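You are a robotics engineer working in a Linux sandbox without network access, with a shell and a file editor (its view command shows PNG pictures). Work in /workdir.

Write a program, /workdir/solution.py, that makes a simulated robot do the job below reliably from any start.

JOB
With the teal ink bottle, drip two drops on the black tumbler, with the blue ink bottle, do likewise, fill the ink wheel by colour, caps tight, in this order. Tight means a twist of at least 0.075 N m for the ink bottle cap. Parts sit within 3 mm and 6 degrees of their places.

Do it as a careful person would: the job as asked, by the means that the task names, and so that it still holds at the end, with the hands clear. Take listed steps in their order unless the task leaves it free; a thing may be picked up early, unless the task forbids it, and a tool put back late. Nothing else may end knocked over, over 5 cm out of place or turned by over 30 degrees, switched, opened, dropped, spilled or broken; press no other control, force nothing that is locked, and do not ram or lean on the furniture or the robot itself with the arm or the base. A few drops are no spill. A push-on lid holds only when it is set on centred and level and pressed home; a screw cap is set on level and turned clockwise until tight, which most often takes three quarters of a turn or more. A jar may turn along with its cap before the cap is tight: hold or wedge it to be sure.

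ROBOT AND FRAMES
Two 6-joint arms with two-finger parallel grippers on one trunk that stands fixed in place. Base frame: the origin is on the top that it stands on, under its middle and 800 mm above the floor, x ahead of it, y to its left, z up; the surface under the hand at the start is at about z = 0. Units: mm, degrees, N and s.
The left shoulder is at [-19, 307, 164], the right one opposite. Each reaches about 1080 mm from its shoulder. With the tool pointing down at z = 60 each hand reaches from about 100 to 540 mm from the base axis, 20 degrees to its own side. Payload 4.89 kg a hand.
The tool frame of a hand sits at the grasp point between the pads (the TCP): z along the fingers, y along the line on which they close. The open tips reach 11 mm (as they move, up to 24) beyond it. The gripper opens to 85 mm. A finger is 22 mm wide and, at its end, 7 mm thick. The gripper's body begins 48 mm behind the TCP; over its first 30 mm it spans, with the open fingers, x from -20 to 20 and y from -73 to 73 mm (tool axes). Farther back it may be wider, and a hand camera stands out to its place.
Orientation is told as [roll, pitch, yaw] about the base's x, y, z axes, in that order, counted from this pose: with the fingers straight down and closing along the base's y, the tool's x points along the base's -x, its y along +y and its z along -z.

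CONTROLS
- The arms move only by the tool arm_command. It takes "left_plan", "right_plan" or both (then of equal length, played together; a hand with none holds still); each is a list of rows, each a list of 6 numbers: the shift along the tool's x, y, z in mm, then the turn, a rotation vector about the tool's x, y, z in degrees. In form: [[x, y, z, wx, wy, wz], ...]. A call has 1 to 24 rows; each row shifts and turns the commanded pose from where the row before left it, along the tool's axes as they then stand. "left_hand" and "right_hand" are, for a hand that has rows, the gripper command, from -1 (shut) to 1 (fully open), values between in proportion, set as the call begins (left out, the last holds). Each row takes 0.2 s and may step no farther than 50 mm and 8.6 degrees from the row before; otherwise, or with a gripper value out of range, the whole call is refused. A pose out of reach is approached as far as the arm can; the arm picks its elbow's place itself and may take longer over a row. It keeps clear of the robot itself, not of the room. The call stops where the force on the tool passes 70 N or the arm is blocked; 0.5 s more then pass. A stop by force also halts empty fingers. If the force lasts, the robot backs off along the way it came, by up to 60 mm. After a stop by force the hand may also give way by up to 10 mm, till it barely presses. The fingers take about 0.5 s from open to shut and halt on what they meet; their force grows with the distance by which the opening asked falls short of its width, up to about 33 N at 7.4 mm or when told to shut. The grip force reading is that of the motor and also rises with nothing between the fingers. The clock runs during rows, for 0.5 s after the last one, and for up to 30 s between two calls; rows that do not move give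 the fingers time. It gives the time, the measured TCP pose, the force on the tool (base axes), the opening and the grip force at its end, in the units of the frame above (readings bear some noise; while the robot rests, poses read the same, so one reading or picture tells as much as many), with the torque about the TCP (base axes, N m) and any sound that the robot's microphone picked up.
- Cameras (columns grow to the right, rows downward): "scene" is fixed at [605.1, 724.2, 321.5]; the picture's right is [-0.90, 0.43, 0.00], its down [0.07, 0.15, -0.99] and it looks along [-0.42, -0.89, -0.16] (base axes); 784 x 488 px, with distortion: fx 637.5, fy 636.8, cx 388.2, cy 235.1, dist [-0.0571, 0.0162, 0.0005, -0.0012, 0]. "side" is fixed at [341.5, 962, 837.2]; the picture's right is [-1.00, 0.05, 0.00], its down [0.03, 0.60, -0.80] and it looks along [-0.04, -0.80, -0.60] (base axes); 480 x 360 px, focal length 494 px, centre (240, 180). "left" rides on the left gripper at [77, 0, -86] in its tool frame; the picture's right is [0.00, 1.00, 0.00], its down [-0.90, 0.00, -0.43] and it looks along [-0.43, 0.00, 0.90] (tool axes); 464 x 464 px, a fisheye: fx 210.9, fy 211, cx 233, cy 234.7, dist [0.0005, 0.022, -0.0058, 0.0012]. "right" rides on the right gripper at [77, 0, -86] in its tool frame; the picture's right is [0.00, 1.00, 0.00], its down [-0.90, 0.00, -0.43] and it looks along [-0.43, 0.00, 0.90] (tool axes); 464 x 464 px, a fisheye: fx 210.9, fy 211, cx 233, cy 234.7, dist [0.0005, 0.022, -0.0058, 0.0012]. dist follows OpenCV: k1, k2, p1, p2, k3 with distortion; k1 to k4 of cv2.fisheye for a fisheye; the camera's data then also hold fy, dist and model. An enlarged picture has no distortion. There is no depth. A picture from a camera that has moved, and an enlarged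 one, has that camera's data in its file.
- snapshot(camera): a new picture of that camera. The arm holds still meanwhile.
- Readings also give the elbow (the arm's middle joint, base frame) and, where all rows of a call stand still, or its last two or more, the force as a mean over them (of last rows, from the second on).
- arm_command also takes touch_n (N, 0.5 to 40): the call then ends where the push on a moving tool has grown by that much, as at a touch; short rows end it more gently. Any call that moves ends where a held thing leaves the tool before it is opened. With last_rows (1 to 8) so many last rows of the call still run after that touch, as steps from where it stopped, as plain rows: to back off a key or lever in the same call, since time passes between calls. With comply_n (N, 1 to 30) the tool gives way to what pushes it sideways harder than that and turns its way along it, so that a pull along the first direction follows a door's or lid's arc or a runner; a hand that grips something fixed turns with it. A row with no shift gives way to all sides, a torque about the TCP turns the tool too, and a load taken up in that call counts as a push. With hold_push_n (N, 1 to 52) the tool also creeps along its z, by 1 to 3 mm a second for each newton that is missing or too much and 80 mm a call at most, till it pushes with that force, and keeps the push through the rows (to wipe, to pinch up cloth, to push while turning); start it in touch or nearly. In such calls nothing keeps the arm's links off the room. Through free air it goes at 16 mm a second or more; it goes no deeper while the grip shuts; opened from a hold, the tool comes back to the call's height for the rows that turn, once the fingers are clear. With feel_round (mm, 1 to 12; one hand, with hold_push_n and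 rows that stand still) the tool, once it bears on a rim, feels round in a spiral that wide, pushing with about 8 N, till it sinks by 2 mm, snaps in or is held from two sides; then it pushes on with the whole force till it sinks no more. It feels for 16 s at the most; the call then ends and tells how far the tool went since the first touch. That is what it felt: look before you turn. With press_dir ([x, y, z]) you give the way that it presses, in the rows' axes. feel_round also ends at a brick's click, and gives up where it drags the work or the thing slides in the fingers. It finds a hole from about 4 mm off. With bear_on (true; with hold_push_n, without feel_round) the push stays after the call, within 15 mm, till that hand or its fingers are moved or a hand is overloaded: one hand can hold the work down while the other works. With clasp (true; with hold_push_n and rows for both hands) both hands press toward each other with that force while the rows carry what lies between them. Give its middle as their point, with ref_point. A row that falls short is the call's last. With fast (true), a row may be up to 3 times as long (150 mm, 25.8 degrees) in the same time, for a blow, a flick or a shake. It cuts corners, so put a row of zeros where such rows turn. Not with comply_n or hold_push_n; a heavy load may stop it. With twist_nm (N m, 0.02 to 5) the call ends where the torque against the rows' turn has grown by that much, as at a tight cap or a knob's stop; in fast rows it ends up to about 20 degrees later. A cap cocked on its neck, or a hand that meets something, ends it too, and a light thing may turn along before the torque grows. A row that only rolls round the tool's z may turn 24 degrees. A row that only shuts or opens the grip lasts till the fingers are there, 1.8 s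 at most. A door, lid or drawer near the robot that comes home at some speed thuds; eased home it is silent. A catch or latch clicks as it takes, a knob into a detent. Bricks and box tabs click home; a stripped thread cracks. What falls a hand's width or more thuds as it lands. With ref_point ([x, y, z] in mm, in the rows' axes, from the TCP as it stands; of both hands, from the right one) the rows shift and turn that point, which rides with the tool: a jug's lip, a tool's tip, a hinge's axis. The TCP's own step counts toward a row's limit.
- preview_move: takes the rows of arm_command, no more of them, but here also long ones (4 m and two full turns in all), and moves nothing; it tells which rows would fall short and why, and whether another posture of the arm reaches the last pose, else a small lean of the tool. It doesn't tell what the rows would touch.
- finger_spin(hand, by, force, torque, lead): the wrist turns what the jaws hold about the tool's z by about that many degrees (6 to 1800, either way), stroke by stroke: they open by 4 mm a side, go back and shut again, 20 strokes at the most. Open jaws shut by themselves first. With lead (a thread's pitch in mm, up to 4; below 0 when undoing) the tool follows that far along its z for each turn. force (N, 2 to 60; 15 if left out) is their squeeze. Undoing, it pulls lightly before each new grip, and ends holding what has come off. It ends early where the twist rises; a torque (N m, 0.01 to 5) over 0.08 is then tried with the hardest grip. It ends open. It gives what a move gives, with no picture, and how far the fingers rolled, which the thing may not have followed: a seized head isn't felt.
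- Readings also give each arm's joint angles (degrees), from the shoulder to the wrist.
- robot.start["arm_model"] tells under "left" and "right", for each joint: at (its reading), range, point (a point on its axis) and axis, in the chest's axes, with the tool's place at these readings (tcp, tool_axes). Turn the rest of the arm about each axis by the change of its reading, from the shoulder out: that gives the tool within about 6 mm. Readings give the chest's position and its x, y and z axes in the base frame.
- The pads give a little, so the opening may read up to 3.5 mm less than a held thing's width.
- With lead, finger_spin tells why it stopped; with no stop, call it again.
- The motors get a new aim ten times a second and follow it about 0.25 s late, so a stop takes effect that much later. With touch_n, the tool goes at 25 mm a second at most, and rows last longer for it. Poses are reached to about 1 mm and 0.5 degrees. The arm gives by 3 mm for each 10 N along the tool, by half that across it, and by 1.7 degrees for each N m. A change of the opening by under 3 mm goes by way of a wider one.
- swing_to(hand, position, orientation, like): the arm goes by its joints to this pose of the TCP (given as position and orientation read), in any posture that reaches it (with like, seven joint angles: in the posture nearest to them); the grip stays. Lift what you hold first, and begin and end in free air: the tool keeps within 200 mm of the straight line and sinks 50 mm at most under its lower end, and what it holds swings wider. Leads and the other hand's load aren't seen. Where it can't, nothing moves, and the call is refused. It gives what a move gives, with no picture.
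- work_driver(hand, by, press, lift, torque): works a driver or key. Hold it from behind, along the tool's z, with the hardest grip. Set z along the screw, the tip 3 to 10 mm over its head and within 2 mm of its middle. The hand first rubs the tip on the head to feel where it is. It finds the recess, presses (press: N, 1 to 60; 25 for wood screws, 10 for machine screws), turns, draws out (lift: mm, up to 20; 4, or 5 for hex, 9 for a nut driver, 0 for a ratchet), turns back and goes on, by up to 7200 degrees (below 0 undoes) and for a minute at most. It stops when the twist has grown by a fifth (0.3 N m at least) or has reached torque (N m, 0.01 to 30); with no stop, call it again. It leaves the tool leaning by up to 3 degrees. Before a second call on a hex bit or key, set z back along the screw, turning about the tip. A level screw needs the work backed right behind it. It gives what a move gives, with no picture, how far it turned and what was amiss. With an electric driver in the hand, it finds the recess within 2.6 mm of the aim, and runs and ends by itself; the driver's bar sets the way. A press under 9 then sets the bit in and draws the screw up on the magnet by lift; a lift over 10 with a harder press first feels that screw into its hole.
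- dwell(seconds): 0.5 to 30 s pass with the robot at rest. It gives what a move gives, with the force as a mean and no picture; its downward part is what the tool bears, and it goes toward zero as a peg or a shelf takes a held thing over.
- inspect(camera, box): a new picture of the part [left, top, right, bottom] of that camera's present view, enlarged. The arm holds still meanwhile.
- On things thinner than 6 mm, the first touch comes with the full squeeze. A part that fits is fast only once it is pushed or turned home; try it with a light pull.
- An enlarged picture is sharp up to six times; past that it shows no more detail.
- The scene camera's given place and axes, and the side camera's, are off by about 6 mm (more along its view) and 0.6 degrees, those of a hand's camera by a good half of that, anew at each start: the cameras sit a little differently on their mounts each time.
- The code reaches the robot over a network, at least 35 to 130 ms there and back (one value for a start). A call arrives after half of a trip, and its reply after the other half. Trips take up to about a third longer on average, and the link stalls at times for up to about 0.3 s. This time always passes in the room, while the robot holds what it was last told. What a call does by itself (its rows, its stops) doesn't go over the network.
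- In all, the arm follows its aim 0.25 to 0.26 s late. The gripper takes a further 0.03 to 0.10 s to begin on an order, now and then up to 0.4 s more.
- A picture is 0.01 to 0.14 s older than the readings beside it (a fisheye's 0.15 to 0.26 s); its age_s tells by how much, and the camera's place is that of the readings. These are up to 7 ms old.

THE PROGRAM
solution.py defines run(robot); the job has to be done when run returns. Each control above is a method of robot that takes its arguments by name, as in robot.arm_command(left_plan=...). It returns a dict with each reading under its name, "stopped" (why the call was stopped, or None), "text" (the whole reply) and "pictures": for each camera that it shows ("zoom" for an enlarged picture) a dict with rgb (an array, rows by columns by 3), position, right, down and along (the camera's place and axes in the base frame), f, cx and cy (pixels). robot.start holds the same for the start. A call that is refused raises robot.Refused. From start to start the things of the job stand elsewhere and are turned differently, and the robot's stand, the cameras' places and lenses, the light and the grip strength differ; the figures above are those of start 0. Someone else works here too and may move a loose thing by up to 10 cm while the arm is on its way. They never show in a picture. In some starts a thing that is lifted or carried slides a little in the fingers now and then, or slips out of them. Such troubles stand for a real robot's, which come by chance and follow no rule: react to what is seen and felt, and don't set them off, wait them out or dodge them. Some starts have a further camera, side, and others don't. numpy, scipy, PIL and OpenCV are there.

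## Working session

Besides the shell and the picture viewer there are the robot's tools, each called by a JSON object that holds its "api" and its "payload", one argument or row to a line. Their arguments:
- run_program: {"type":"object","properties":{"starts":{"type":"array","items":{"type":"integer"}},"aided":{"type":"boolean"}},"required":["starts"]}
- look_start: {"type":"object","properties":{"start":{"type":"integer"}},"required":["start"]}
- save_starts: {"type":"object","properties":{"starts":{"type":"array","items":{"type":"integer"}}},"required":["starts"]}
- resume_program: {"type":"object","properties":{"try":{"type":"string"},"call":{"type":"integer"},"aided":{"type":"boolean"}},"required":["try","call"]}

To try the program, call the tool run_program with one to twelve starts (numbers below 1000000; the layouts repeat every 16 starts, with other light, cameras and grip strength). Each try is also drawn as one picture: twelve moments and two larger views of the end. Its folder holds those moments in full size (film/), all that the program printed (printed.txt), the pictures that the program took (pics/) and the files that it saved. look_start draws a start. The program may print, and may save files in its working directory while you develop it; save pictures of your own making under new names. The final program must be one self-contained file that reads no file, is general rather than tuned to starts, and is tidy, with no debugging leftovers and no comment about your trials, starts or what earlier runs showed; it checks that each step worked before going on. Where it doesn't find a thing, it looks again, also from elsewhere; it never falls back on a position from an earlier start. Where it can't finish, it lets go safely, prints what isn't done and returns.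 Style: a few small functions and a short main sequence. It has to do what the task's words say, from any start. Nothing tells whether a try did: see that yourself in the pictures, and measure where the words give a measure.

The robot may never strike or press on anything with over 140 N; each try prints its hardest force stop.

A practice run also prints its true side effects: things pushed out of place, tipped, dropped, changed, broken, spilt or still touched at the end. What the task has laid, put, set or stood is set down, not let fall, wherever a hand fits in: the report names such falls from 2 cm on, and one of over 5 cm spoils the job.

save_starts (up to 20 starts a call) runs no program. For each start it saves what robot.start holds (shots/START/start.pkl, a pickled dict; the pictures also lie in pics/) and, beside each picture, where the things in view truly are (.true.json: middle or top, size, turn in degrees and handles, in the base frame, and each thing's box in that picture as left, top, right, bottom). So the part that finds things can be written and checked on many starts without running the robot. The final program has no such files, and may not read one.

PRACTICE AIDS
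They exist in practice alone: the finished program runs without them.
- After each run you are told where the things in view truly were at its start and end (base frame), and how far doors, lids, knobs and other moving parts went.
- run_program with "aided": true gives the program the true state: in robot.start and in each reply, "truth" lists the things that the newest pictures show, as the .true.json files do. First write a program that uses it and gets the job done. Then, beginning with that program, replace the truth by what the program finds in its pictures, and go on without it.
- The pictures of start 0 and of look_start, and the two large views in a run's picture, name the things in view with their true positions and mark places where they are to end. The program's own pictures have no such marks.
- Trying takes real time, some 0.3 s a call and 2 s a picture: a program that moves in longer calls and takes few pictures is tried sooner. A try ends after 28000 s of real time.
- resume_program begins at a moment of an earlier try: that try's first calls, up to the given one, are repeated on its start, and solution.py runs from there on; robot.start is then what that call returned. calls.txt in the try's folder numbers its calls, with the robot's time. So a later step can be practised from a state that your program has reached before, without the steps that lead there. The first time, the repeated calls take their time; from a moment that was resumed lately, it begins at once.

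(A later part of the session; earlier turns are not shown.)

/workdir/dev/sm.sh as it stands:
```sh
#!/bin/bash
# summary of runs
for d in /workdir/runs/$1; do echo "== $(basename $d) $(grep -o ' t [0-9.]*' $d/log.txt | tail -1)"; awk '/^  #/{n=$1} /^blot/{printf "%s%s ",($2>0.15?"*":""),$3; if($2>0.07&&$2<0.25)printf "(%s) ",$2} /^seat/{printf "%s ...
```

{"api": "run_program", "payload": {
  "starts": [43,44,39,45,46,47,48,49,51,58,59,60],
  "aided": true
}}

```text
start 43: the program ran to its end; ended at 697 s after 398 calls; force stops 0; side effects: none; picture: runs/031_start43/film.png
truly, at the start (base frame, mm): teal ink bottle middle [226.0, -210.0, 43.0], turned -168.0 degrees; black tumbler middle [350.0, 135.0, 96.0], turned 0.0 degrees; blue ink bottle middle [246.0, -271.0, 43.0], turned -169.0 degrees; red ink bottle middle [307.0, -132.0, 43.0], turned -96.0 degrees; orange ink bottle middle [283.0, -209.0, 43.0], turned -87.0 degrees; yellow ink bottle middle [365.0, -324.0, 43.0], turned -105.0 degrees; green ink bottle middle [299.0, -329.0, 43.0], turned -173.0 degrees; purple ink bottle middle [251.0, -320.0, 43.0], turned 98.0 degrees; pink ink bottle middle [165.0, -308.0, 43.0], turned -105.0 degrees; white ink bottle middle [186.0, -119.0, 43.0], turned -52.0 degrees; ink bottle cap middle [159.0, -188.0, 17.0], turned -89.0 degrees; ink bottle cap middle [162.0, -233.0, 17.0], turned -90.0 degrees; ink bottle cap middle [307.0, -132.0, 73.0], turned -96.0 degrees; lid middle [535.0, -180.0, 83.0], turned -65.0 degrees; ink bottle cap middle [283.0, -209.0, 73.0], turned -87.0 degrees; ink bottle cap middle [251.0, -320.0, 73.0], turned 98.0 degrees
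truly, at the end (base frame, mm): teal ink bottle middle [472.0, -221.0, 55.0], turned 113.0 degrees; black tumbler middle [350.0, 134.0, 96.0], turned 0.0 degrees; blue ink bottle middle [447.0, -251.0, 55.0], turned -136.0 degrees; red ink bottle middle [375.0, -165.0, 55.0], turned -68.0 degrees; orange ink bottle middle [408.0, -146.0, 55.0], turned -91.0 degrees; yellow ink bottle middle [447.0, -152.0, 55.0], turned -99.0 degrees; green ink bottle middle [472.0, -182.0, 55.0], turned -74.0 degrees; purple ink bottle middle [409.0, -258.0, 55.0], turned 59.0 degrees; pink ink bottle middle [375.0, -238.0, 55.0], turned -99.0 degrees; white ink bottle middle [361.0, -201.0, 55.0], turned -50.0 degrees; ink bottle cap middle [447.0, -251.0, 85.0], turned -51.0 degrees; ink bottle cap middle [472.0, -221.0, 85.0], turned 82.0 degrees; ink bottle cap middle [361.0, -201.0, 85.0], turned -50.0 degrees; ink bottle cap middle [375.0, -238.0, 85.0], turned -99.0 degrees; ink bottle cap middle [375.0, -165.0, 85.0], turned -68.0 degrees; ink bottle cap middle [409.0, -258.0, 85.0], turned 59.0 degrees
truly, parts that move: drive socket turns from 0 (shut) to 360 (open) degrees: 2879.6 at the start, 2879.6 to 8008.7 on the way, 8008.7 at the end
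Trouble: the cap does not go on its neck
Done.

start 44: the program ran to its end; ended at 782 s after 445 calls; force stops 0; side effects: none; picture: runs/031_start44/film.png
truly, at the start (base frame, mm): teal ink bottle middle [215.0, -200.0, 43.0], turned -72.0 degrees; black tumbler middle [350.0, 135.0, 96.0], turned 0.0 degrees; blue ink bottle middle [206.0, -254.0, 43.0], turned -70.0 degrees; red ink bottle middle [297.0, -142.0, 43.0], turned -142.0 degrees; orange ink bottle middle [274.0, -198.0, 43.0], turned -85.0 degrees; yellow ink bottle middle [345.0, -324.0, 43.0], turned -14.0 degrees; green ink bottle middle [290.0, -264.0, 43.0], turned -96.0 degrees; purple ink bottle middle [207.0, -316.0, 43.0], turned -89.0 degrees; pink ink bottle middle [238.0, -409.0, 13.0], turned -93.0 degrees; white ink bottle middle [232.0, -142.0, 43.0], turned -84.0 degrees; ink bottle cap middle [167.0, -173.0, 17.0], turned -91.0 degrees; ink bottle cap middle [157.0, -229.0, 17.0], turned -90.0 degrees; ink bottle cap middle [297.0, -142.0, 73.0], turned -142.0 degrees; white tumbler middle [675.0, -439.0, 285.0], turned -90.0 degrees; alcohol spray bottle trigger middle [649.0, -550.0, 180.0], turned to -0.0 degrees (shut 0.0, open 20.0); heat gun switch middle [368.0, -563.0, 49.0], slid to 0.0 (shut 0.0, open 16.0)
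truly, at the end (base frame, mm): teal ink bottle middle [471.0, -221.0, 55.0], turned -159.0 degrees; black tumbler middle [350.0, 134.0, 96.0], turned 180.0 degrees; blue ink bottle middle [446.0, -251.0, 55.0], turned -41.0 degrees; red ink bottle middle [374.0, -165.0, 55.0], turned -152.0 degrees; orange ink bottle middle [408.0, -145.0, 55.0], turned -92.0 degrees; yellow ink bottle middle [446.0, -152.0, 55.0], turned -91.0 degrees; green ink bottle middle [471.0, -182.0, 55.0], turned -54.0 degrees; purple ink bottle middle [408.0, -257.0, 55.0], turned -115.0 degrees; pink ink bottle middle [374.0, -237.0, 55.0], turned 13.0 degrees; white ink bottle middle [361.0, -201.0, 55.0], turned -91.0 degrees; ink bottle cap middle [446.0, -251.0, 85.0], turned 125.0 degrees; ink bottle cap middle [471.0, -221.0, 85.0], turned -56.0 degrees; ink bottle cap middle [361.0, -201.0, 85.0], turned -91.0 degrees; ink bottle cap middle [374.0, -237.0, 85.0], turned 13.0 degrees; ink bottle cap middle [374.0, -165.0, 85.0], turned -152.0 degrees; ink bottle cap middle [408.0, -257.0, 85.0], turned -115.0 degrees
truly, parts that move: alcohol spray bottle trigger turns from 0 (shut) to 20 (open) degrees: -0 at the start, -0 to -0 on the way, -0 at the end; heat gun switch slides from 0 (shut) to 16 (open) mm: 0 at the start, 0 to 0 on the way, 0 at the end; drive socket turns from 0 (shut) to 360 (open) degrees: 627.5 at the start, 627.5 to 7194.5 on the way, 7194.5 at the end
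Trouble: a bottle is not in sight
Trouble: a bottle is not in sight
Done.

start 39: the program ran to its end; ended at 602 s after 322 calls; force stops 0; side effects: none; picture: runs/031_start39/film.png
truly, at the start (base frame, mm): teal ink bottle middle [211.0, -204.0, 43.0], turned -68.0 degrees; black tumbler middle [350.0, 135.0, 96.0], turned 0.0 degrees; blue ink bottle middle [207.0, -263.0, 43.0], turned -64.0 degrees; red ink bottle middle [291.0, -146.0, 43.0], turned 134.0 degrees; orange ink bottle middle [400.0, -348.0, 43.0], turned -63.0 degrees; yellow ink bottle middle [264.0, -220.0, 43.0], turned -86.0 degrees; green ink bottle middle [325.0, -329.0, 43.0], turned -64.0 degrees; purple ink bottle middle [152.0, -339.0, 43.0], turned -71.0 degrees; pink ink bottle middle [189.0, -410.0, 43.0], turned -124.0 degrees; white ink bottle middle [193.0, -124.0, 43.0], turned -85.0 degrees; ink bottle cap middle [161.0, -180.0, 17.0], turned -87.0 degrees; ink bottle cap middle [156.0, -244.0, 17.0], turned -83.0 degrees; ink bottle cap middle [299.0, -397.0, 73.0], turned -106.0 degrees; ink bottle cap middle [325.0, -329.0, 73.0], turned -64.0 degrees; ink bottle cap middle [400.0, -348.0, 73.0], turned -63.0 degrees; ink bottle cap middle [291.0, -146.0, 73.0], turned 134.0 degrees
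truly, at the end (base frame, mm): teal ink bottle middle [470.0, -219.0, 55.0], turned -157.0 degrees; black tumbler middle [350.0, 134.0, 96.0], turned 0.0 degrees; blue ink bottle middle [445.0, -250.0, 55.0], turned -35.0 degrees; red ink bottle middle [372.0, -163.0, 55.0], turned 164.0 degrees; orange ink bottle middle [407.0, -144.0, 55.0], turned -113.0 degrees; yellow ink bottle middle [444.0, -150.0, 55.0], turned -86.0 degrees; green ink bottle middle [470.0, -180.0, 55.0], turned -155.0 degrees; purple ink bottle middle [152.0, -339.0, 43.0], turned -71.0 degrees; pink ink bottle middle [372.0, -237.0, 55.0], turned -84.0 degrees; white ink bottle middle [358.0, -201.0, 55.0], turned -86.0 degrees; ink bottle cap middle [161.0, -180.0, 17.0], turned -87.0 degrees; ink bottle cap middle [156.0, -244.0, 17.0], turned -83.0 degrees; ink bottle cap middle [152.0, -339.0, 73.0], turned -71.0 degrees; ink bottle cap middle [299.0, -397.0, 73.0], turned -106.0 degrees; gold ink bottle middle [299.0, -397.0, 43.0], turned -106.0 degrees; ink bottle cap middle [372.0, -237.0, 85.0], turned -84.0 degrees
truly, parts that move: drive socket turns from 0 (shut) to 360 (open) degrees: 576.8 at the start, 576.8 to 8518.6 on the way, 8518.6 at the end
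Trouble: a thing is not where it was
Trouble: a bottle is not in sight
Trouble: a thing is not where it was
Trouble: a thing is not where it was
Not done: seating the purple bottle, tightening the red cap, tightening the orange cap, tightening the yellow cap, tightening the green cap, tightening the teal cap, tightening the blue cap, tightening the purple cap, tightening the pink cap, tightening the white cap

start 45: the program ran to its end; ended at 665 s after 363 calls; force stops 0; side effects: none; picture: runs/031_start45/film.png
truly, at the start (base frame, mm): teal ink bottle middle [208.0, -203.0, 43.0], turned -69.0 degrees; black tumbler middle [350.0, 135.0, 96.0], turned 0.0 degrees; blue ink bottle middle [245.0, -273.0, 43.0], turned 71.0 degrees; red ink bottle middle [285.0, -165.0, 43.0], turned 113.0 degrees; orange ink bottle middle [264.0, -219.0, 43.0], turned -79.0 degrees; yellow ink bottle middle [294.0, -274.0, 43.0], turned -92.0 degrees; green ink bottle middle [422.0, -329.0, 43.0], turned 163.0 degrees; purple ink bottle middle [217.0, -331.0, 43.0], turned -67.0 degrees; pink ink bottle middle [176.0, -394.0, 43.0], turned 95.0 degrees; white ink bottle middle [194.0, -87.0, 43.0], turned -57.0 degrees; ink bottle cap middle [158.0, -179.0, 17.0], turned -87.0 degrees; ink bottle cap middle [162.0, -233.0, 17.0], turned -90.0 degrees; alcohol spray bottle trigger middle [649.0, -550.0, 180.0], turned to -0.0 degrees (shut 0.0, open 20.0); white tumbler middle [675.0, -439.0, 285.0], turned -90.0 degrees; pink foam arm middle [675.0, -435.0, 175.0], turned -90.0 degrees; heat gun switch middle [368.0, -563.0, 49.0], slid to 0.0 (shut 0.0, open 16.0)
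truly, at the end (base frame, mm): teal ink bottle middle [469.0, -220.0, 55.0], turned -158.0 degrees; black tumbler middle [350.0, 134.0, 96.0], turned 0.0 degrees; blue ink bottle middle [445.0, -249.0, 55.0], turned 107.0 degrees; red ink bottle middle [372.0, -164.0, 55.0], turned 142.0 degrees; orange ink bottle middle [406.0, -143.0, 55.0], turned -79.0 degrees; yellow ink bottle middle [445.0, -151.0, 55.0], turned -112.0 degrees; green ink bottle middle [429.0, -379.0, 14.0], turned -172.0 degrees; purple ink bottle middle [407.0, -256.0, 55.0], turned -97.0 degrees; pink ink bottle middle [372.0, -237.0, 55.0], turned -174.0 degrees; white ink bottle middle [359.0, -201.0, 55.0], turned -62.0 degrees; ink bottle cap middle [158.0, -179.0, 17.0], turned -87.0 degrees; ink bottle cap middle [162.0, -233.0, 17.0], turned -90.0 degrees; ink bottle cap middle [372.0, -237.0, 85.0], turned -174.0 degrees; ink bottle cap middle [359.0, -201.0, 85.0], turned -62.0 degrees; ink bottle cap middle [407.0, -256.0, 85.0], turned -97.0 degrees; ink bottle cap middle [372.0, -164.0, 85.0], turned 142.0 degrees
truly, parts that move: alcohol spray bottle trigger turns from 0 (shut) to 20 (open) degrees: -0 at the start, -0 to -0 on the way, -0 at the end; heat gun switch slides from 0 (shut) to 16 (open) mm: 0 at the start, 0 to 0 on the way, 0 at the end; drive socket turns from 0 (shut) to 360 (open) degrees: 375.7 at the start, 375.7 to 8868.8 on the way, 8868.8 at the end
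Trouble: stopped in row 6 (left hand): the held thing left the tool; the commanded pose is now the measured one
Trouble: a thing is not where it was
Trouble: a thing is not where it was
Trouble: a bottle is not in sight
Not done: seating the green bottle, tightening the red cap, tightening the orange cap, tightening the yellow cap, tightening the green cap, tightening the teal cap, tightening the blue cap, tightening the purple cap, tightening the pink cap, tightening the white cap

start 46: the program ran to its end; ended at 597 s after 371 calls; force stops 0; side effects: none; picture: runs/031_start46/film.png
truly, at the start (base frame, mm): teal ink bottle middle [216.0, -198.0, 43.0], turned -72.0 degrees; black tumbler middle [350.0, 135.0, 96.0], turned 0.0 degrees; blue ink bottle middle [213.0, -272.0, 43.0], turned -67.0 degrees; red ink bottle middle [290.0, -178.0, 43.0], turned -104.0 degrees; orange ink bottle middle [384.0, -341.0, 43.0], turned -95.0 degrees; yellow ink bottle middle [293.0, -271.0, 43.0], turned -122.0 degrees; green ink bottle middle [272.0, -333.0, 43.0], turned 30.0 degrees; purple ink bottle middle [216.0, -327.0, 43.0], turned 5.0 degrees; pink ink bottle middle [221.0, -404.0, 43.0], turned 8.0 degrees; white ink bottle middle [215.0, -146.0, 43.0], turned -102.0 degrees; ink bottle cap middle [167.0, -171.0, 17.0], turned -91.0 degrees; ink bottle cap middle [163.0, -250.0, 17.0], turned -86.0 degrees; lid middle [535.0, -180.0, 83.0], turned -65.0 degrees; ink bottle cap middle [299.0, -397.0, 73.0], turned -106.0 degrees; white tumbler middle [675.0, -439.0, 285.0], turned -90.0 degrees; ink bottle cap middle [384.0, -341.0, 73.0], turned -95.0 degrees
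truly, at the end (base frame, mm): teal ink bottle middle [471.0, -221.0, 55.0], turned -167.0 degrees; black tumbler middle [350.0, 134.0, 96.0], turned 0.0 degrees; blue ink bottle middle [446.0, -251.0, 55.0], turned -41.0 degrees; red ink bottle middle [374.0, -164.0, 55.0], turned -75.0 degrees; orange ink bottle middle [407.0, -145.0, 55.0], turned -37.0 degrees; yellow ink bottle middle [446.0, -152.0, 55.0], turned -121.0 degrees; green ink bottle middle [471.0, -182.0, 55.0], turned -70.0 degrees; purple ink bottle middle [407.0, -257.0, 55.0], turned -31.0 degrees; pink ink bottle middle [374.0, -238.0, 55.0], turned 13.0 degrees; white ink bottle middle [360.0, -201.0, 55.0], turned -91.0 degrees; ink bottle cap middle [471.0, -221.0, 85.0], turned 47.0 degrees; ink bottle cap middle [446.0, -251.0, 85.0], turned 141.0 degrees; ink bottle cap middle [360.0, -201.0, 85.0], turned -91.0 degrees; ink bottle cap middle [374.0, -164.0, 85.0], turned -75.0 degrees; ink bottle cap middle [374.0, -238.0, 85.0], turned 13.0 degrees; ink bottle cap middle [407.0, -145.0, 85.0], turned -37.0 degrees
truly, parts that move: drive socket turns from 0 (shut) to 360 (open) degrees: 353.5 at the start, 353.5 to 3307.4 on the way, 3307.4 at the end
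Done.

start 47: the program ran to its end; ended at 966 s after 567 calls; force stops 0; side effects: none; picture: runs/031_start47/film.png
truly, at the start (base frame, mm): teal ink bottle middle [220.0, -217.0, 43.0], turned 179.0 degrees; black tumbler middle [350.0, 135.0, 96.0], turned 0.0 degrees; blue ink bottle middle [174.0, -297.0, 43.0], turned -103.0 degrees; red ink bottle middle [300.0, -164.0, 43.0], turned -71.0 degrees; orange ink bottle middle [293.0, -225.0, 43.0], turned -48.0 degrees; yellow ink bottle middle [348.0, -321.0, 43.0], turned -98.0 degrees; green ink bottle middle [297.0, -340.0, 43.0], turned -109.0 degrees; purple ink bottle middle [246.0, -305.0, 43.0], turned 79.0 degrees; pink ink bottle middle [221.0, -362.0, 43.0], turned 148.0 degrees; white ink bottle middle [207.0, -160.0, 43.0], turned -71.0 degrees; ink bottle cap middle [162.0, -175.0, 17.0], turned -90.0 degrees; ink bottle cap middle [150.0, -234.0, 17.0], turned -84.0 degrees; ink bottle cap middle [299.0, -397.0, 73.0], turned -106.0 degrees; ink bottle cap middle [297.0, -340.0, 73.0], turned -109.0 degrees; ink bottle cap middle [221.0, -362.0, 73.0], turned 148.0 degrees; ink bottle cap middle [348.0, -321.0, 73.0], turned -98.0 degrees
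truly, at the end (base frame, mm): teal ink bottle middle [471.0, -221.0, 55.0], turned -123.0 degrees; black tumbler middle [350.0, 134.0, 96.0], turned -180.0 degrees; blue ink bottle middle [446.0, -251.0, 55.0], turned -134.0 degrees; red ink bottle middle [374.0, -164.0, 55.0], turned -73.0 degrees; orange ink bottle middle [408.0, -145.0, 55.0], turned -56.0 degrees; yellow ink bottle middle [446.0, -152.0, 55.0], turned -128.0 degrees; green ink bottle middle [471.0, -182.0, 55.0], turned -176.0 degrees; purple ink bottle middle [408.0, -257.0, 55.0], turned 75.0 degrees; pink ink bottle middle [374.0, -238.0, 55.0], turned 149.0 degrees; white ink bottle middle [360.0, -201.0, 55.0], turned -74.0 degrees; ink bottle cap middle [471.0, -221.0, 85.0], turned 54.0 degrees; ink bottle cap middle [446.0, -251.0, 85.0], turned 139.0 degrees; ink bottle cap middle [360.0, -201.0, 85.0], turned -74.0 degrees; ink bottle cap middle [374.0, -238.0, 85.0], turned 149.0 degrees; ink bottle cap middle [374.0, -164.0, 85.0], turned -73.0 degrees; ink bottle cap middle [408.0, -257.0, 85.0], turned 75.0 degrees
truly, parts that move: drive socket turns from 0 (shut) to 360 (open) degrees: 332.5 at the start, 332.5 to 8417.2 on the way, 8417.2 at the end; dial turns from 0 (shut) to 355 (open) degrees: 0 at the start, 0 to 0 on the way, 0 at the end
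Trouble: stopped in row 8 (left hand): the held thing left the tool; the commanded pose is now the measured one
Trouble: a thing is not where it was
Trouble: the blue bottle does not go into its well
Done.

start 48: the program ran to its end; ended at 626 s after 398 calls; force stops 0; side effects: none; picture: runs/031_start48/film.png
truly, at the start (base frame, mm): teal ink bottle middle [211.0, -151.0, 43.0], turned -71.0 degrees; black tumbler middle [350.0, 185.0, 96.0], turned 0.0 degrees; blue ink bottle middle [211.0, -208.0, 43.0], turned -70.0 degrees; red ink bottle middle [246.0, -96.0, 43.0], turned -132.0 degrees; orange ink bottle middle [275.0, -162.0, 43.0], turned -58.0 degrees; yellow ink bottle middle [385.0, -276.0, 43.0], turned -60.0 degrees; green ink bottle middle [269.0, -225.0, 43.0], turned -76.0 degrees; purple ink bottle middle [206.0, -267.0, 43.0], turned -97.0 degrees; pink ink bottle middle [209.0, -364.0, 43.0], turned -131.0 degrees; white ink bottle middle [179.0, -63.0, 43.0], turned -83.0 degrees; ink bottle cap middle [162.0, -125.0, 17.0], turned -90.0 degrees; ink bottle cap middle [162.0, -183.0, 17.0], turned -90.0 degrees; lid middle [535.0, -130.0, 83.0], turned -65.0 degrees; dial middle [550.0, -70.0, 48.0], turned to 0.0 degrees (shut 0.0, open 355.0); lid middle [535.0, -205.0, 83.0], turned -92.0 degrees; heat gun switch middle [368.0, -513.0, 49.0], slid to 0.0 (shut 0.0, open 16.0)
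truly, at the end (base frame, mm): teal ink bottle middle [469.0, -172.0, 55.0], turned -165.0 degrees; black tumbler middle [350.0, 184.0, 96.0], turned 0.0 degrees; blue ink bottle middle [445.0, -201.0, 55.0], turned -46.0 degrees; red ink bottle middle [373.0, -115.0, 55.0], turned -92.0 degrees; orange ink bottle middle [406.0, -95.0, 55.0], turned -56.0 degrees; yellow ink bottle middle [446.0, -102.0, 55.0], turned -130.0 degrees; green ink bottle middle [470.0, -132.0, 55.0], turned -61.0 degrees; purple ink bottle middle [406.0, -208.0, 55.0], turned -91.0 degrees; pink ink bottle middle [373.0, -188.0, 55.0], turned -91.0 degrees; white ink bottle middle [360.0, -151.0, 55.0], turned -91.0 degrees; ink bottle cap middle [469.0, -172.0, 85.0], turned 57.0 degrees; ink bottle cap middle [445.0, -201.0, 85.0], turned 139.0 degrees; ink bottle cap middle [360.0, -151.0, 85.0], turned -91.0 degrees; ink bottle cap middle [373.0, -115.0, 85.0], turned -92.0 degrees; ink bottle cap middle [373.0, -188.0, 85.0], turned -91.0 degrees; ink bottle cap middle [406.0, -95.0, 85.0], turned -56.0 degrees
truly, parts that move: dial turns from 0 (shut) to 355 (open) degrees: 0 at the start, 0 to 0 on the way, 0 at the end; heat gun switch slides from 0 (shut) to 16 (open) mm: 0 at the start, 0 to 0 on the way, 0 at the end; alcohol spray bottle trigger turns from 0 (shut) to 20 (open) degrees: -0 at the start, -0 to -0 on the way, -0 at the end; drive socket turns from 0 (shut) to 360 (open) degrees: 3047.9 at the start, 3047.9 to 3500.5 on the way, 3500.5 at the end; turner switch turns from -12 (shut) to 12 (open) degrees: 12 at the start, 12 to 12 on the way, 12 at the end
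Done.

start 49: the program ran to its end; ended at 583 s after 324 calls; force stops 0; side effects: none; picture: runs/031_start49/film.png
truly, at the start (base frame, mm): teal ink bottle middle [226.0, -184.0, 43.0], turned -64.0 degrees; black tumbler middle [350.0, 135.0, 96.0], turned 0.0 degrees; blue ink bottle middle [212.0, -242.0, 43.0], turned -76.0 degrees; red ink bottle middle [305.0, -138.0, 43.0], turned 169.0 degrees; orange ink bottle middle [290.0, -211.0, 43.0], turned -80.0 degrees; yellow ink bottle middle [347.0, -312.0, 43.0], turned -107.0 degrees; green ink bottle middle [419.0, -337.0, 43.0], turned -70.0 degrees; purple ink bottle middle [237.0, -315.0, 43.0], turned -82.0 degrees; pink ink bottle middle [163.0, -322.0, 43.0], turned -93.0 degrees; white ink bottle middle [192.0, -119.0, 43.0], turned -79.0 degrees; ink bottle cap middle [174.0, -164.0, 17.0], turned -83.0 degrees; ink bottle cap middle [166.0, -212.0, 17.0], turned -96.0 degrees; lid middle [535.0, -180.0, 83.0], turned -65.0 degrees; dial middle [550.0, -120.0, 48.0], turned to 0.0 degrees (shut 0.0, open 355.0); ink bottle cap middle [237.0, -315.0, 73.0], turned -82.0 degrees; kitchen timer middle [550.0, -120.0, 17.0], turned -90.0 degrees
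truly, at the end (base frame, mm): teal ink bottle middle [470.0, -219.0, 55.0], turned -153.0 degrees; black tumbler middle [350.0, 134.0, 96.0], turned -180.0 degrees; blue ink bottle middle [446.0, -249.0, 55.0], turned -45.0 degrees; red ink bottle middle [372.0, -163.0, 55.0], turned -161.0 degrees; orange ink bottle middle [406.0, -143.0, 55.0], turned -80.0 degrees; yellow ink bottle middle [444.0, -150.0, 55.0], turned -127.0 degrees; green ink bottle middle [419.0, -337.0, 43.0], turned -70.0 degrees; purple ink bottle middle [407.0, -257.0, 55.0], turned -82.0 degrees; pink ink bottle middle [163.0, -322.0, 43.0], turned -93.0 degrees; white ink bottle middle [359.0, -199.0, 55.0], turned -79.0 degrees; ink bottle cap middle [174.0, -164.0, 17.0], turned -83.0 degrees; ink bottle cap middle [166.0, -212.0, 17.0], turned -96.0 degrees; ink bottle cap middle [163.0, -322.0, 73.0], turned -93.0 degrees; ink bottle cap middle [299.0, -397.0, 73.0], turned -106.0 degrees; gold ink bottle middle [299.0, -397.0, 43.0], turned -106.0 degrees; ink bottle cap middle [359.0, -199.0, 85.0], turned -79.0 degrees
truly, parts that move: dial turns from 0 (shut) to 355 (open) degrees: 0 at the start, 0 to 0 on the way, 0 at the end; drive socket turns from 0 (shut) to 360 (open) degrees: 3247.7 at the start, 3247.7 to 8180.6 on the way, 8180.6 at the end
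Trouble: a thing is not where it was
Trouble: a thing is not where it was
Trouble: a thing is not where it was
Trouble: a thing is not where it was
Not done: seating the green bottle, seating the pink bottle, tightening the red cap, tightening the orange cap, tightening the yellow cap, tightening the green cap, tightening the teal cap, tightening the blue cap, tightening the purple cap, tightening the pink cap, tightening the white cap

start 51: the program ran to its end; ended at 620 s after 398 calls; force stops 0; side effects: none; picture: runs/031_start51/film.png
truly, at the start (base frame, mm): teal ink bottle middle [211.0, -201.0, 43.0], turned -71.0 degrees; black tumbler middle [350.0, 135.0, 96.0], turned 0.0 degrees; blue ink bottle middle [229.0, -267.0, 43.0], turned 103.0 degrees; red ink bottle middle [285.0, -148.0, 43.0], turned -112.0 degrees; orange ink bottle middle [380.0, -323.0, 43.0], turned -82.0 degrees; yellow ink bottle middle [302.0, -270.0, 43.0], turned -87.0 degrees; green ink bottle middle [256.0, -327.0, 43.0], turned -86.0 degrees; purple ink bottle middle [201.0, -318.0, 43.0], turned -85.0 degrees; pink ink bottle middle [186.0, -387.0, 43.0], turned -52.0 degrees; white ink bottle middle [183.0, -105.0, 43.0], turned -110.0 degrees; ink bottle cap middle [162.0, -175.0, 17.0], turned -90.0 degrees; ink bottle cap middle [162.0, -243.0, 17.0], turned -93.0 degrees; alcohol spray bottle trigger middle [649.0, -550.0, 180.0], turned to -0.0 degrees (shut 0.0, open 20.0); pink foam arm middle [675.0, -435.0, 175.0], turned -90.0 degrees; white tumbler middle [675.0, -439.0, 285.0], turned -90.0 degrees; green foam arm middle [675.0, -326.0, 175.0], turned -90.0 degrees
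truly, at the end (base frame, mm): teal ink bottle middle [471.0, -221.0, 55.0], turned -166.0 degrees; black tumbler middle [350.0, 134.0, 96.0], turned 0.0 degrees; blue ink bottle middle [446.0, -251.0, 55.0], turned 141.0 degrees; red ink bottle middle [374.0, -164.0, 55.0], turned -91.0 degrees; orange ink bottle middle [408.0, -145.0, 55.0], turned -110.0 degrees; yellow ink bottle middle [446.0, -152.0, 55.0], turned -91.0 degrees; green ink bottle middle [471.0, -182.0, 55.0], turned -150.0 degrees; purple ink bottle middle [408.0, -257.0, 55.0], turned -125.0 degrees; pink ink bottle middle [374.0, -238.0, 55.0], turned 30.0 degrees; white ink bottle middle [361.0, -201.0, 55.0], turned -105.0 degrees; ink bottle cap middle [471.0, -221.0, 85.0], turned 58.0 degrees; ink bottle cap middle [446.0, -251.0, 85.0], turned 146.0 degrees; ink bottle cap middle [361.0, -201.0, 85.0], turned -105.0 degrees; ink bottle cap middle [374.0, -238.0, 85.0], turned 30.0 degrees; ink bottle cap middle [374.0, -164.0, 85.0], turned -91.0 degrees; ink bottle cap middle [408.0, -257.0, 85.0], turned -125.0 degrees
truly, parts that move: alcohol spray bottle trigger turns from 0 (shut) to 20 (open) degrees: -0 at the start, -0 to -0 on the way, -0 at the end; drive socket turns from 0 (shut) to 360 (open) degrees: 375.8 at the start, 375.8 to 3369.2 on the way, 3369.2 at the end; dial turns from 0 (shut) to 355 (open) degrees: 0 at the start, 0 to 0 on the way, 0 at the end
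Done.

start 58: the program ran to its end; ended at 817 s after 482 calls; force stops 0; side effects: none; picture: runs/031_start58/film.png
truly, at the start (base frame, mm): teal ink bottle middle [211.0, -201.0, 43.0], turned -71.0 degrees; black tumbler middle [350.0, 135.0, 96.0], turned 0.0 degrees; blue ink bottle middle [227.0, -276.0, 43.0], turned -69.0 degrees; red ink bottle middle [279.0, -148.0, 43.0], turned -98.0 degrees; orange ink bottle middle [390.0, -333.0, 43.0], turned -44.0 degrees; yellow ink bottle middle [294.0, -239.0, 43.0], turned -122.0 degrees; green ink bottle middle [321.0, -343.0, 43.0], turned 80.0 degrees; purple ink bottle middle [157.0, -302.0, 43.0], turned -97.0 degrees; pink ink bottle middle [187.0, -413.0, 43.0], turned -103.0 degrees; white ink bottle middle [187.0, -132.0, 43.0], turned -86.0 degrees; ink bottle cap middle [162.0, -175.0, 17.0], turned -90.0 degrees; ink bottle cap middle [178.0, -253.0, 17.0], turned -88.0 degrees; lid middle [535.0, -180.0, 83.0], turned -65.0 degrees; dial middle [550.0, -120.0, 48.0], turned to 0.0 degrees (shut 0.0, open 355.0); turner arm middle [350.0, 245.0, 96.0], turned 0.0 degrees; ink bottle cap middle [157.0, -302.0, 73.0], turned -97.0 degrees
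truly, at the end (base frame, mm): teal ink bottle middle [471.0, -221.0, 55.0], turned -159.0 degrees; black tumbler middle [350.0, 134.0, 96.0], turned 0.0 degrees; blue ink bottle middle [446.0, -251.0, 55.0], turned -130.0 degrees; red ink bottle middle [374.0, -165.0, 55.0], turned -69.0 degrees; orange ink bottle middle [408.0, -145.0, 55.0], turned -75.0 degrees; yellow ink bottle middle [446.0, -152.0, 55.0], turned -124.0 degrees; green ink bottle middle [471.0, -182.0, 55.0], turned 157.0 degrees; purple ink bottle middle [408.0, -257.0, 55.0], turned -139.0 degrees; pink ink bottle middle [374.0, -238.0, 55.0], turned -10.0 degrees; white ink bottle middle [360.0, -201.0, 55.0], turned -90.0 degrees; ink bottle cap middle [471.0, -221.0, 85.0], turned 59.0 degrees; ink bottle cap middle [446.0, -251.0, 85.0], turned 141.0 degrees; ink bottle cap middle [360.0, -201.0, 85.0], turned -90.0 degrees; ink bottle cap middle [374.0, -238.0, 85.0], turned -10.0 degrees; ink bottle cap middle [374.0, -165.0, 85.0], turned -69.0 degrees; ink bottle cap middle [408.0, -257.0, 85.0], turned -139.0 degrees
truly, parts that move: dial turns from 0 (shut) to 355 (open) degrees: 0 at the start, 0 to 0 on the way, 0 at the end; drive socket turns from 0 (shut) to 360 (open) degrees: 322.7 at the start, 322.7 to 8501.5 on the way, 8501.5 at the end
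Trouble: stopped in row 6 (left hand): the held thing left the tool; the commanded pose is now the measured one
Trouble: something is in the way of the fingers
Trouble: something is in the way of the fingers
Done.

start 59: the program ran to its end; ended at 627 s after 388 calls; force stops 0; side effects: none; picture: runs/031_start59/film.png
truly, at the start (base frame, mm): teal ink bottle middle [226.0, -210.0, 43.0], turned -168.0 degrees; black tumbler middle [350.0, 135.0, 96.0], turned 0.0 degrees; blue ink bottle middle [246.0, -271.0, 43.0], turned -169.0 degrees; red ink bottle middle [307.0, -132.0, 43.0], turned -96.0 degrees; orange ink bottle middle [283.0, -209.0, 43.0], turned -87.0 degrees; yellow ink bottle middle [365.0, -324.0, 43.0], turned -105.0 degrees; green ink bottle middle [299.0, -329.0, 43.0], turned -173.0 degrees; purple ink bottle middle [251.0, -320.0, 43.0], turned 98.0 degrees; pink ink bottle middle [165.0, -308.0, 43.0], turned -105.0 degrees; white ink bottle middle [186.0, -119.0, 43.0], turned -52.0 degrees; ink bottle cap middle [159.0, -188.0, 17.0], turned -89.0 degrees; ink bottle cap middle [162.0, -233.0, 17.0], turned -90.0 degrees; ink bottle cap middle [299.0, -329.0, 73.0], turned -173.0 degrees; ink bottle cap middle [307.0, -132.0, 73.0], turned -96.0 degrees; ink bottle cap middle [365.0, -324.0, 73.0], turned -105.0 degrees; ink bottle cap middle [299.0, -397.0, 73.0], turned -106.0 degrees
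truly, at the end (base frame, mm): teal ink bottle middle [471.0, -221.0, 55.0], turned 115.0 degrees; black tumbler middle [350.0, 134.0, 96.0], turned -1.0 degrees; blue ink bottle middle [446.0, -251.0, 55.0], turned -142.0 degrees; red ink bottle middle [374.0, -165.0, 55.0], turned -68.0 degrees; orange ink bottle middle [408.0, -145.0, 55.0], turned -90.0 degrees; yellow ink bottle middle [446.0, -152.0, 55.0], turned -100.0 degrees; green ink bottle middle [471.0, -182.0, 55.0], turned 166.0 degrees; purple ink bottle middle [408.0, -257.0, 55.0], turned 131.0 degrees; pink ink bottle middle [374.0, -238.0, 55.0], turned -101.0 degrees; white ink bottle middle [361.0, -201.0, 55.0], turned -49.0 degrees; ink bottle cap middle [471.0, -221.0, 85.0], turned 71.0 degrees; ink bottle cap middle [446.0, -251.0, 85.0], turned 140.0 degrees; ink bottle cap middle [361.0, -201.0, 85.0], turned -49.0 degrees; ink bottle cap middle [374.0, -238.0, 85.0], turned -101.0 degrees; ink bottle cap middle [374.0, -165.0, 85.0], turned -68.0 degrees; ink bottle cap middle [408.0, -257.0, 85.0], turned 131.0 degrees
truly, parts that move: drive socket turns from 0 (shut) to 360 (open) degrees: 3035.9 at the start, 3035.9 to 3491.6 on the way, 3491.6 at the end
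Done.

start 60: the program ran to its end; ended at 675 s after 423 calls; force stops 0; side effects: none; picture: runs/031_start60/film.png
truly, at the start (base frame, mm): teal ink bottle middle [215.0, -200.0, 43.0], turned -72.0 degrees; black tumbler middle [350.0, 135.0, 96.0], turned 0.0 degrees; blue ink bottle middle [206.0, -254.0, 43.0], turned -70.0 degrees; red ink bottle middle [297.0, -142.0, 43.0], turned -142.0 degrees; orange ink bottle middle [274.0, -198.0, 43.0], turned -85.0 degrees; yellow ink bottle middle [345.0, -324.0, 43.0], turned -14.0 degrees; green ink bottle middle [290.0, -265.0, 43.0], turned -96.0 degrees; purple ink bottle middle [207.0, -316.0, 43.0], turned -89.0 degrees; pink ink bottle middle [237.0, -409.0, 13.0], turned -93.0 degrees; white ink bottle middle [232.0, -142.0, 43.0], turned -84.0 degrees; ink bottle cap middle [167.0, -173.0, 17.0], turned -91.0 degrees; ink bottle cap middle [157.0, -229.0, 17.0], turned -90.0 degrees; lid middle [535.0, -180.0, 83.0], turned -65.0 degrees; dial middle [550.0, -120.0, 48.0], turned to 0.0 degrees (shut 0.0, open 355.0); ink bottle cap middle [207.0, -316.0, 73.0], turned -89.0 degrees; ink bottle cap middle [345.0, -324.0, 73.0], turned -14.0 degrees
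truly, at the end (base frame, mm): teal ink bottle middle [471.0, -222.0, 55.0], turned -162.0 degrees; black tumbler middle [350.0, 134.0, 96.0], turned -173.0 degrees; blue ink bottle middle [446.0, -252.0, 55.0], turned -44.0 degrees; red ink bottle middle [374.0, -165.0, 55.0], turned -108.0 degrees; orange ink bottle middle [408.0, -146.0, 55.0], turned -91.0 degrees; yellow ink bottle middle [446.0, -152.0, 55.0], turned -91.0 degrees; green ink bottle middle [471.0, -182.0, 55.0], turned -89.0 degrees; purple ink bottle middle [407.0, -258.0, 55.0], turned -117.0 degrees; pink ink bottle middle [373.0, -238.0, 55.0], turned 30.0 degrees; white ink bottle middle [361.0, -201.0, 55.0], turned -91.0 degrees; ink bottle cap middle [471.0, -222.0, 85.0], turned 41.0 degrees; ink bottle cap middle [446.0, -252.0, 85.0], turned 140.0 degrees; ink bottle cap middle [361.0, -201.0, 85.0], turned -91.0 degrees; ink bottle cap middle [374.0, -165.0, 85.0], turned -108.0 degrees; ink bottle cap middle [373.0, -238.0, 85.0], turned 30.0 degrees; ink bottle cap middle [408.0, -146.0, 85.0], turned -91.0 degrees
truly, parts that move: dial turns from 0 (shut) to 355 (open) degrees: 0 at the start, 0 to 0 on the way, 0 at the end; drive socket turns from 0 (shut) to 360 (open) degrees: 593 at the start, 593 to 3488.3 on the way, 3488.3 at the end
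Done.
```

```bash
cd /workdir; dev/sm.sh '031_*' | sed 's/T[a-z][a-z]:0 //g; s/[a-z][a-z]:-\?0 //g' | cut -c1-300
```

```text
== 031_start39  t 601.7
*7.1 9.3 9.7 *12.4 *6.6 9.8 9.2 *13.3 
   #214 a thing is not where it was

   #270 a bottle is not in sight

   #297 a thing is not where it was

   #320 a thing is not where it was

== 031_start43  t 696.9
*6.8 *10.7 *7.7 11.0 11.1 *15.3 CAPt:11 CAPb:16 CAPb:16 CAPb:16 CAPb:10 
   #285 the cap does not go on its neck
CAPb:10 
== 031_start44  t 781.5
7.1 6.8 *10.0 *13.3 5.2 4.8 *7.6 10.5 9.8 *13.6 pi:-1 
   #272 a bottle is not in sight

   #296 a bottle is not in sight
CAPt:10 CAPb:16 CAPb:16 CAPb:10 
== 031_start45  t 664.5
7.2 7.3 *9.5 11.7 12.6 *14.4 7.1 6.7 *10.0 12.6 12.0 *14.9 wh:10 
   #236 stopped in row 6 (left hand): the held thing left the tool; the comman

   #281 a thing is not where it was

   #311 a thing is not where it was

   #361 a bottle is not in sight

== 031_start46  t 596.7
*7.2 10.5 10.1 *14.9 *10.2 *14.3 CAPt:11 CAPb:16 CAPb:16 CAPb:10 
== 031_start47  t 965.7

   #68 stopped in row 8 (left hand): the held thing left the tool; the comman
6.2 6.3 *8.6 11.6 11.6 *14.0 
   #205 a thing is not where it was
6.6 6.8 *9.1 11.3 11.5 *14.1 bl:13 
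   #307 the blue bottle does not go into its well
CAPt:16 CAPt:17 CAPt:10 CAPb:16 CAPb:16 CAPb:16 CAPb:16 CAPb:16 CAPb:11 T
== 031_start48  t 625.8
6.3 6.5 *9.9 12.5 12.2 *14.9 7.4 6.7 *9.3 12.0 12.1 *14.7 CAPt:16 CAPt:16 CAPt:10 CAPb:16 CAPb:10 
== 031_start49  t 583.1
5.9 6.4 8.7 8.6 *10.9 13.7 13.4 *17.7 6.1 6.3 *8.6 11.4 11.2 *13.5 
   #257 a thing is not where it was

   #276 a thing is not where it was

   #299 a thing is not where it was

   #322 a thing is not where it was

== 031_start51  t 620.4
6.9 7.0 *9.5 10.4 12.2 11.9 *14.6 6.4 5.8 *9.0 9.7 11.9 11.8 *14.8 wh:-1 CAPt:16 CAPt:2 CAPb:16 CAPb:16 CAPb:10 Tgr:1 
== 031_start58  t 817.3
4.7 5.0 7.8 8.0 *10.7 *13.4 
   #100 stopped in row 6 (left hand): the held thing left the tool; the comman
7.6 7.1 *10.8 *14.0 re:-1 pu:-1 
   #296 something is in the way of the fingers

   #318 something is in the way of the fingers
CAPt:10 CAPb:16 CAPb:16 CAPb:2 
== 031_start59  t 627.1
6.4 6.1 *9.6 12.2 12.1 *14.9 6.3 6.6 7.4 *9.6 12.3 11.9 *14.7 gr:11 CAPt:10 CAPb:10 
== 031_start60  t 675.5
6.6 6.7 *8.8 11.7 11.8 *14.0 6.6 6.6 *9.4 11.9 11.8 *13.8 gr:10 pi:-2 CAPt:10 CAPb:16 CAPb:17 CAPb:16 CAPb:10 
```

```bash
cd /workdir && for s in 39 45 47 49; do echo == $s; grep -B3 "TROUBLE a thing is not" runs/031_start$s/log.txt | grep -v "inspect\|^--\|TROUBLE" | sed 's/  */ /g' | cut -c1-135; done; echo; grep -h -B2 "^locate" runs/031_start{45,51,58,39}/log.txt | sed 's/  */ /g' | grep -A2 -- "-\(19\|20\).[0-9]* -1[0-9][0-9]" | grep locate | cut -c1-110
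```

```text
== 39
 #213 arm_c plan=23 hand=35.0 t 348.6 [ 175.8 -318.3 134.9] [ 0. -20. -139.8] F [-0.3 0.4 -0.2] M -0.04 w 34.8 g 0.0 q7 -74.4 
locate capped purple 0.22 [ 152.5 -337.5 0. ] [ 153.87 -339.06 0. ] [0. 0. 1.]
 #296 arm_c plan=11 hand=35.0 t 534.0 [ 177.1 -318. 134.2] [ 0. -20.2 -140. ] F [-0.1 -0.7 -0.1] M 0.0 w 35.5 g 0.1 q7 -74.9 
locate capped purple 0.23 [ 153.75 -337.5 0. ] [ 154.19 -338.78 0. ] [0. 0. 1.]
 #319 arm_c plan=11 hand=35.0 t 598.8 [ 176.5 -316.7 135.8] [ 0.1 -19.9 -139.8] F [0.8 0.3 0.3] M 0.04 w 35.3 g 0.1 q7 -74.5 
locate capped purple 0.21 [ 152.5 -336.25 0. ] [ 152.71 -336.5 0. ] [0. 0. 1.]
== 45
 #280 arm_c plan=15 hand=35.0 t 478.4 [ 208.7 -382.4 134.7] [ -0.1 -20. -160. ] F [-0.1 -0.2 0.2] M 0.0 w 35.2 g 0.0 q7 -96.2 
locate capped pink 0.21 [ 180. -393.75 0. ] [ 176.64 -392.84 0. ] [0. 0. 1.]
 #310 arm_c plan=14 hand=35.0 t 555.3 [ 210.2 -383.1 131. ] [ -0.1 -19.9 -159.8] F [-0.7 0.6 -1.6] M 0.01 w 35.3 g 0.1 q7 -96.1 
locate capped pink 0.21 [ 180. -393.75 0. ] [ 176.52 -393.09 0. ] [0. 0. 1.]
== 47
 #204 arm_c plan=2 hand=46.0 t 339.5 [219.7 -25. 135. ] [ 0.1 0.2 -20. ] F [-0.6 -0.3 -0.2] M 0.0 w 46.8 g 0.0 q7 33.8 
locate open blue 0.26 [219.32 -25.15 0. ] [214.78 -33.53 0. ] [0. 0. 1.]
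== 49
 #256 arm_c plan=7 hand=35.0 t 395.5 [ 185.4 -303.4 134.1] [ -0.1 -20.1 -140. ] F [0.5 0.6 0.1] M -0.02 w 34.5 g 0.2 q7 -76.0 
locate capped pink 0.19 [ 161.25 -322.5 0. ] [ 161.96 -319.67 0. ] [0. 0. 1.]
 #275 arm_c plan=13 hand=35.0 t 445.5 [ 185.2 -303.2 136.6] [ 0.3 -20. -139.9] F [ 0.6 -0.1 -0.2] M -0.01 w 35.3 g 0.1 q7 -75.8 
locate capped pink 0.19 [ 161.25 -322.5 0. ] [ 162.06 -322.34 0. ] [0. 0. 1.]
 #298 arm_c plan=11 hand=35.0 t 511.2 [ 184.8 -303. 133.5] [ -0.2 -20.1 -139.7] F [ 0.2 -0.1 -0.4] M 0.02 w 34.7 g 0.0 q7 -75.8 
locate capped pink 0.19 [ 161.25 -322.5 0. ] [ 161.71 -319.85 0. ] [0. 0. 1.]
 #321 arm_c plan=11 hand=35.0 t 580.3 [ 184.6 -302.7 135.2] [ -0.5 -20.1 -139.8] F [ 0.8 -0.9 -0.1] M 0.02 w 35.2 g 0.1 q7 -76.0 
locate capped pink 0.21 [ 162.5 -322.5 0. ] [ 162.5 -322.23 0. ] [0. 0. 1.]

locate capped pink 0.21 [ 180. -393.75 0. ] [ 176.64 -392.84 0. ] [0. 0. 1.]
locate capped pink 0.21 [ 180. -393.75 0. ] [ 176.52 -393.09 0. ] [0. 0. 1.]
locate capped pink 0.27 [ 176.25 -392.5 0. ] [ 176.51 -393.25 0. ] [0. 0. 1.]
locate capped pink 0.31 [ 188.75 -388.75 0. ] [ 186.27 -388.21 0. ] [0. 0. 1.]
locate capped pink 0.61 [ 188.75 -410. 0. ] [ 187.12 -412.84 0. ] [0. 0. 1.]
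locate capped pink 0.58 [ 188.75 -410. 0. ] [ 186.41 -413.23 0. ] [0. 0. 1.]
locate capped pink 0.42 [ 188.75 -411.25 0. ] [ 186.8 -412.82 0. ] [0. 0. 1.]
locate capped purple 0.22 [ 152.5 -337.5 0. ] [ 153.87 -339.06 0. ] [0. 0. 1.]
locate capped pink 0.59 [ 191.25 -407.5 0. ] [ 189.28 -409.4 0. ] [0. 0. 1.]
locate capped purple 0.23 [ 153.75 -337.5 0. ] [ 154.19 -338.78 0. ] [0. 0. 1.]
locate capped purple 0.21 [ 152.5 -336.25 0. ] [ 152.71 -336.5 0. ] [0. 0. 1.]
```

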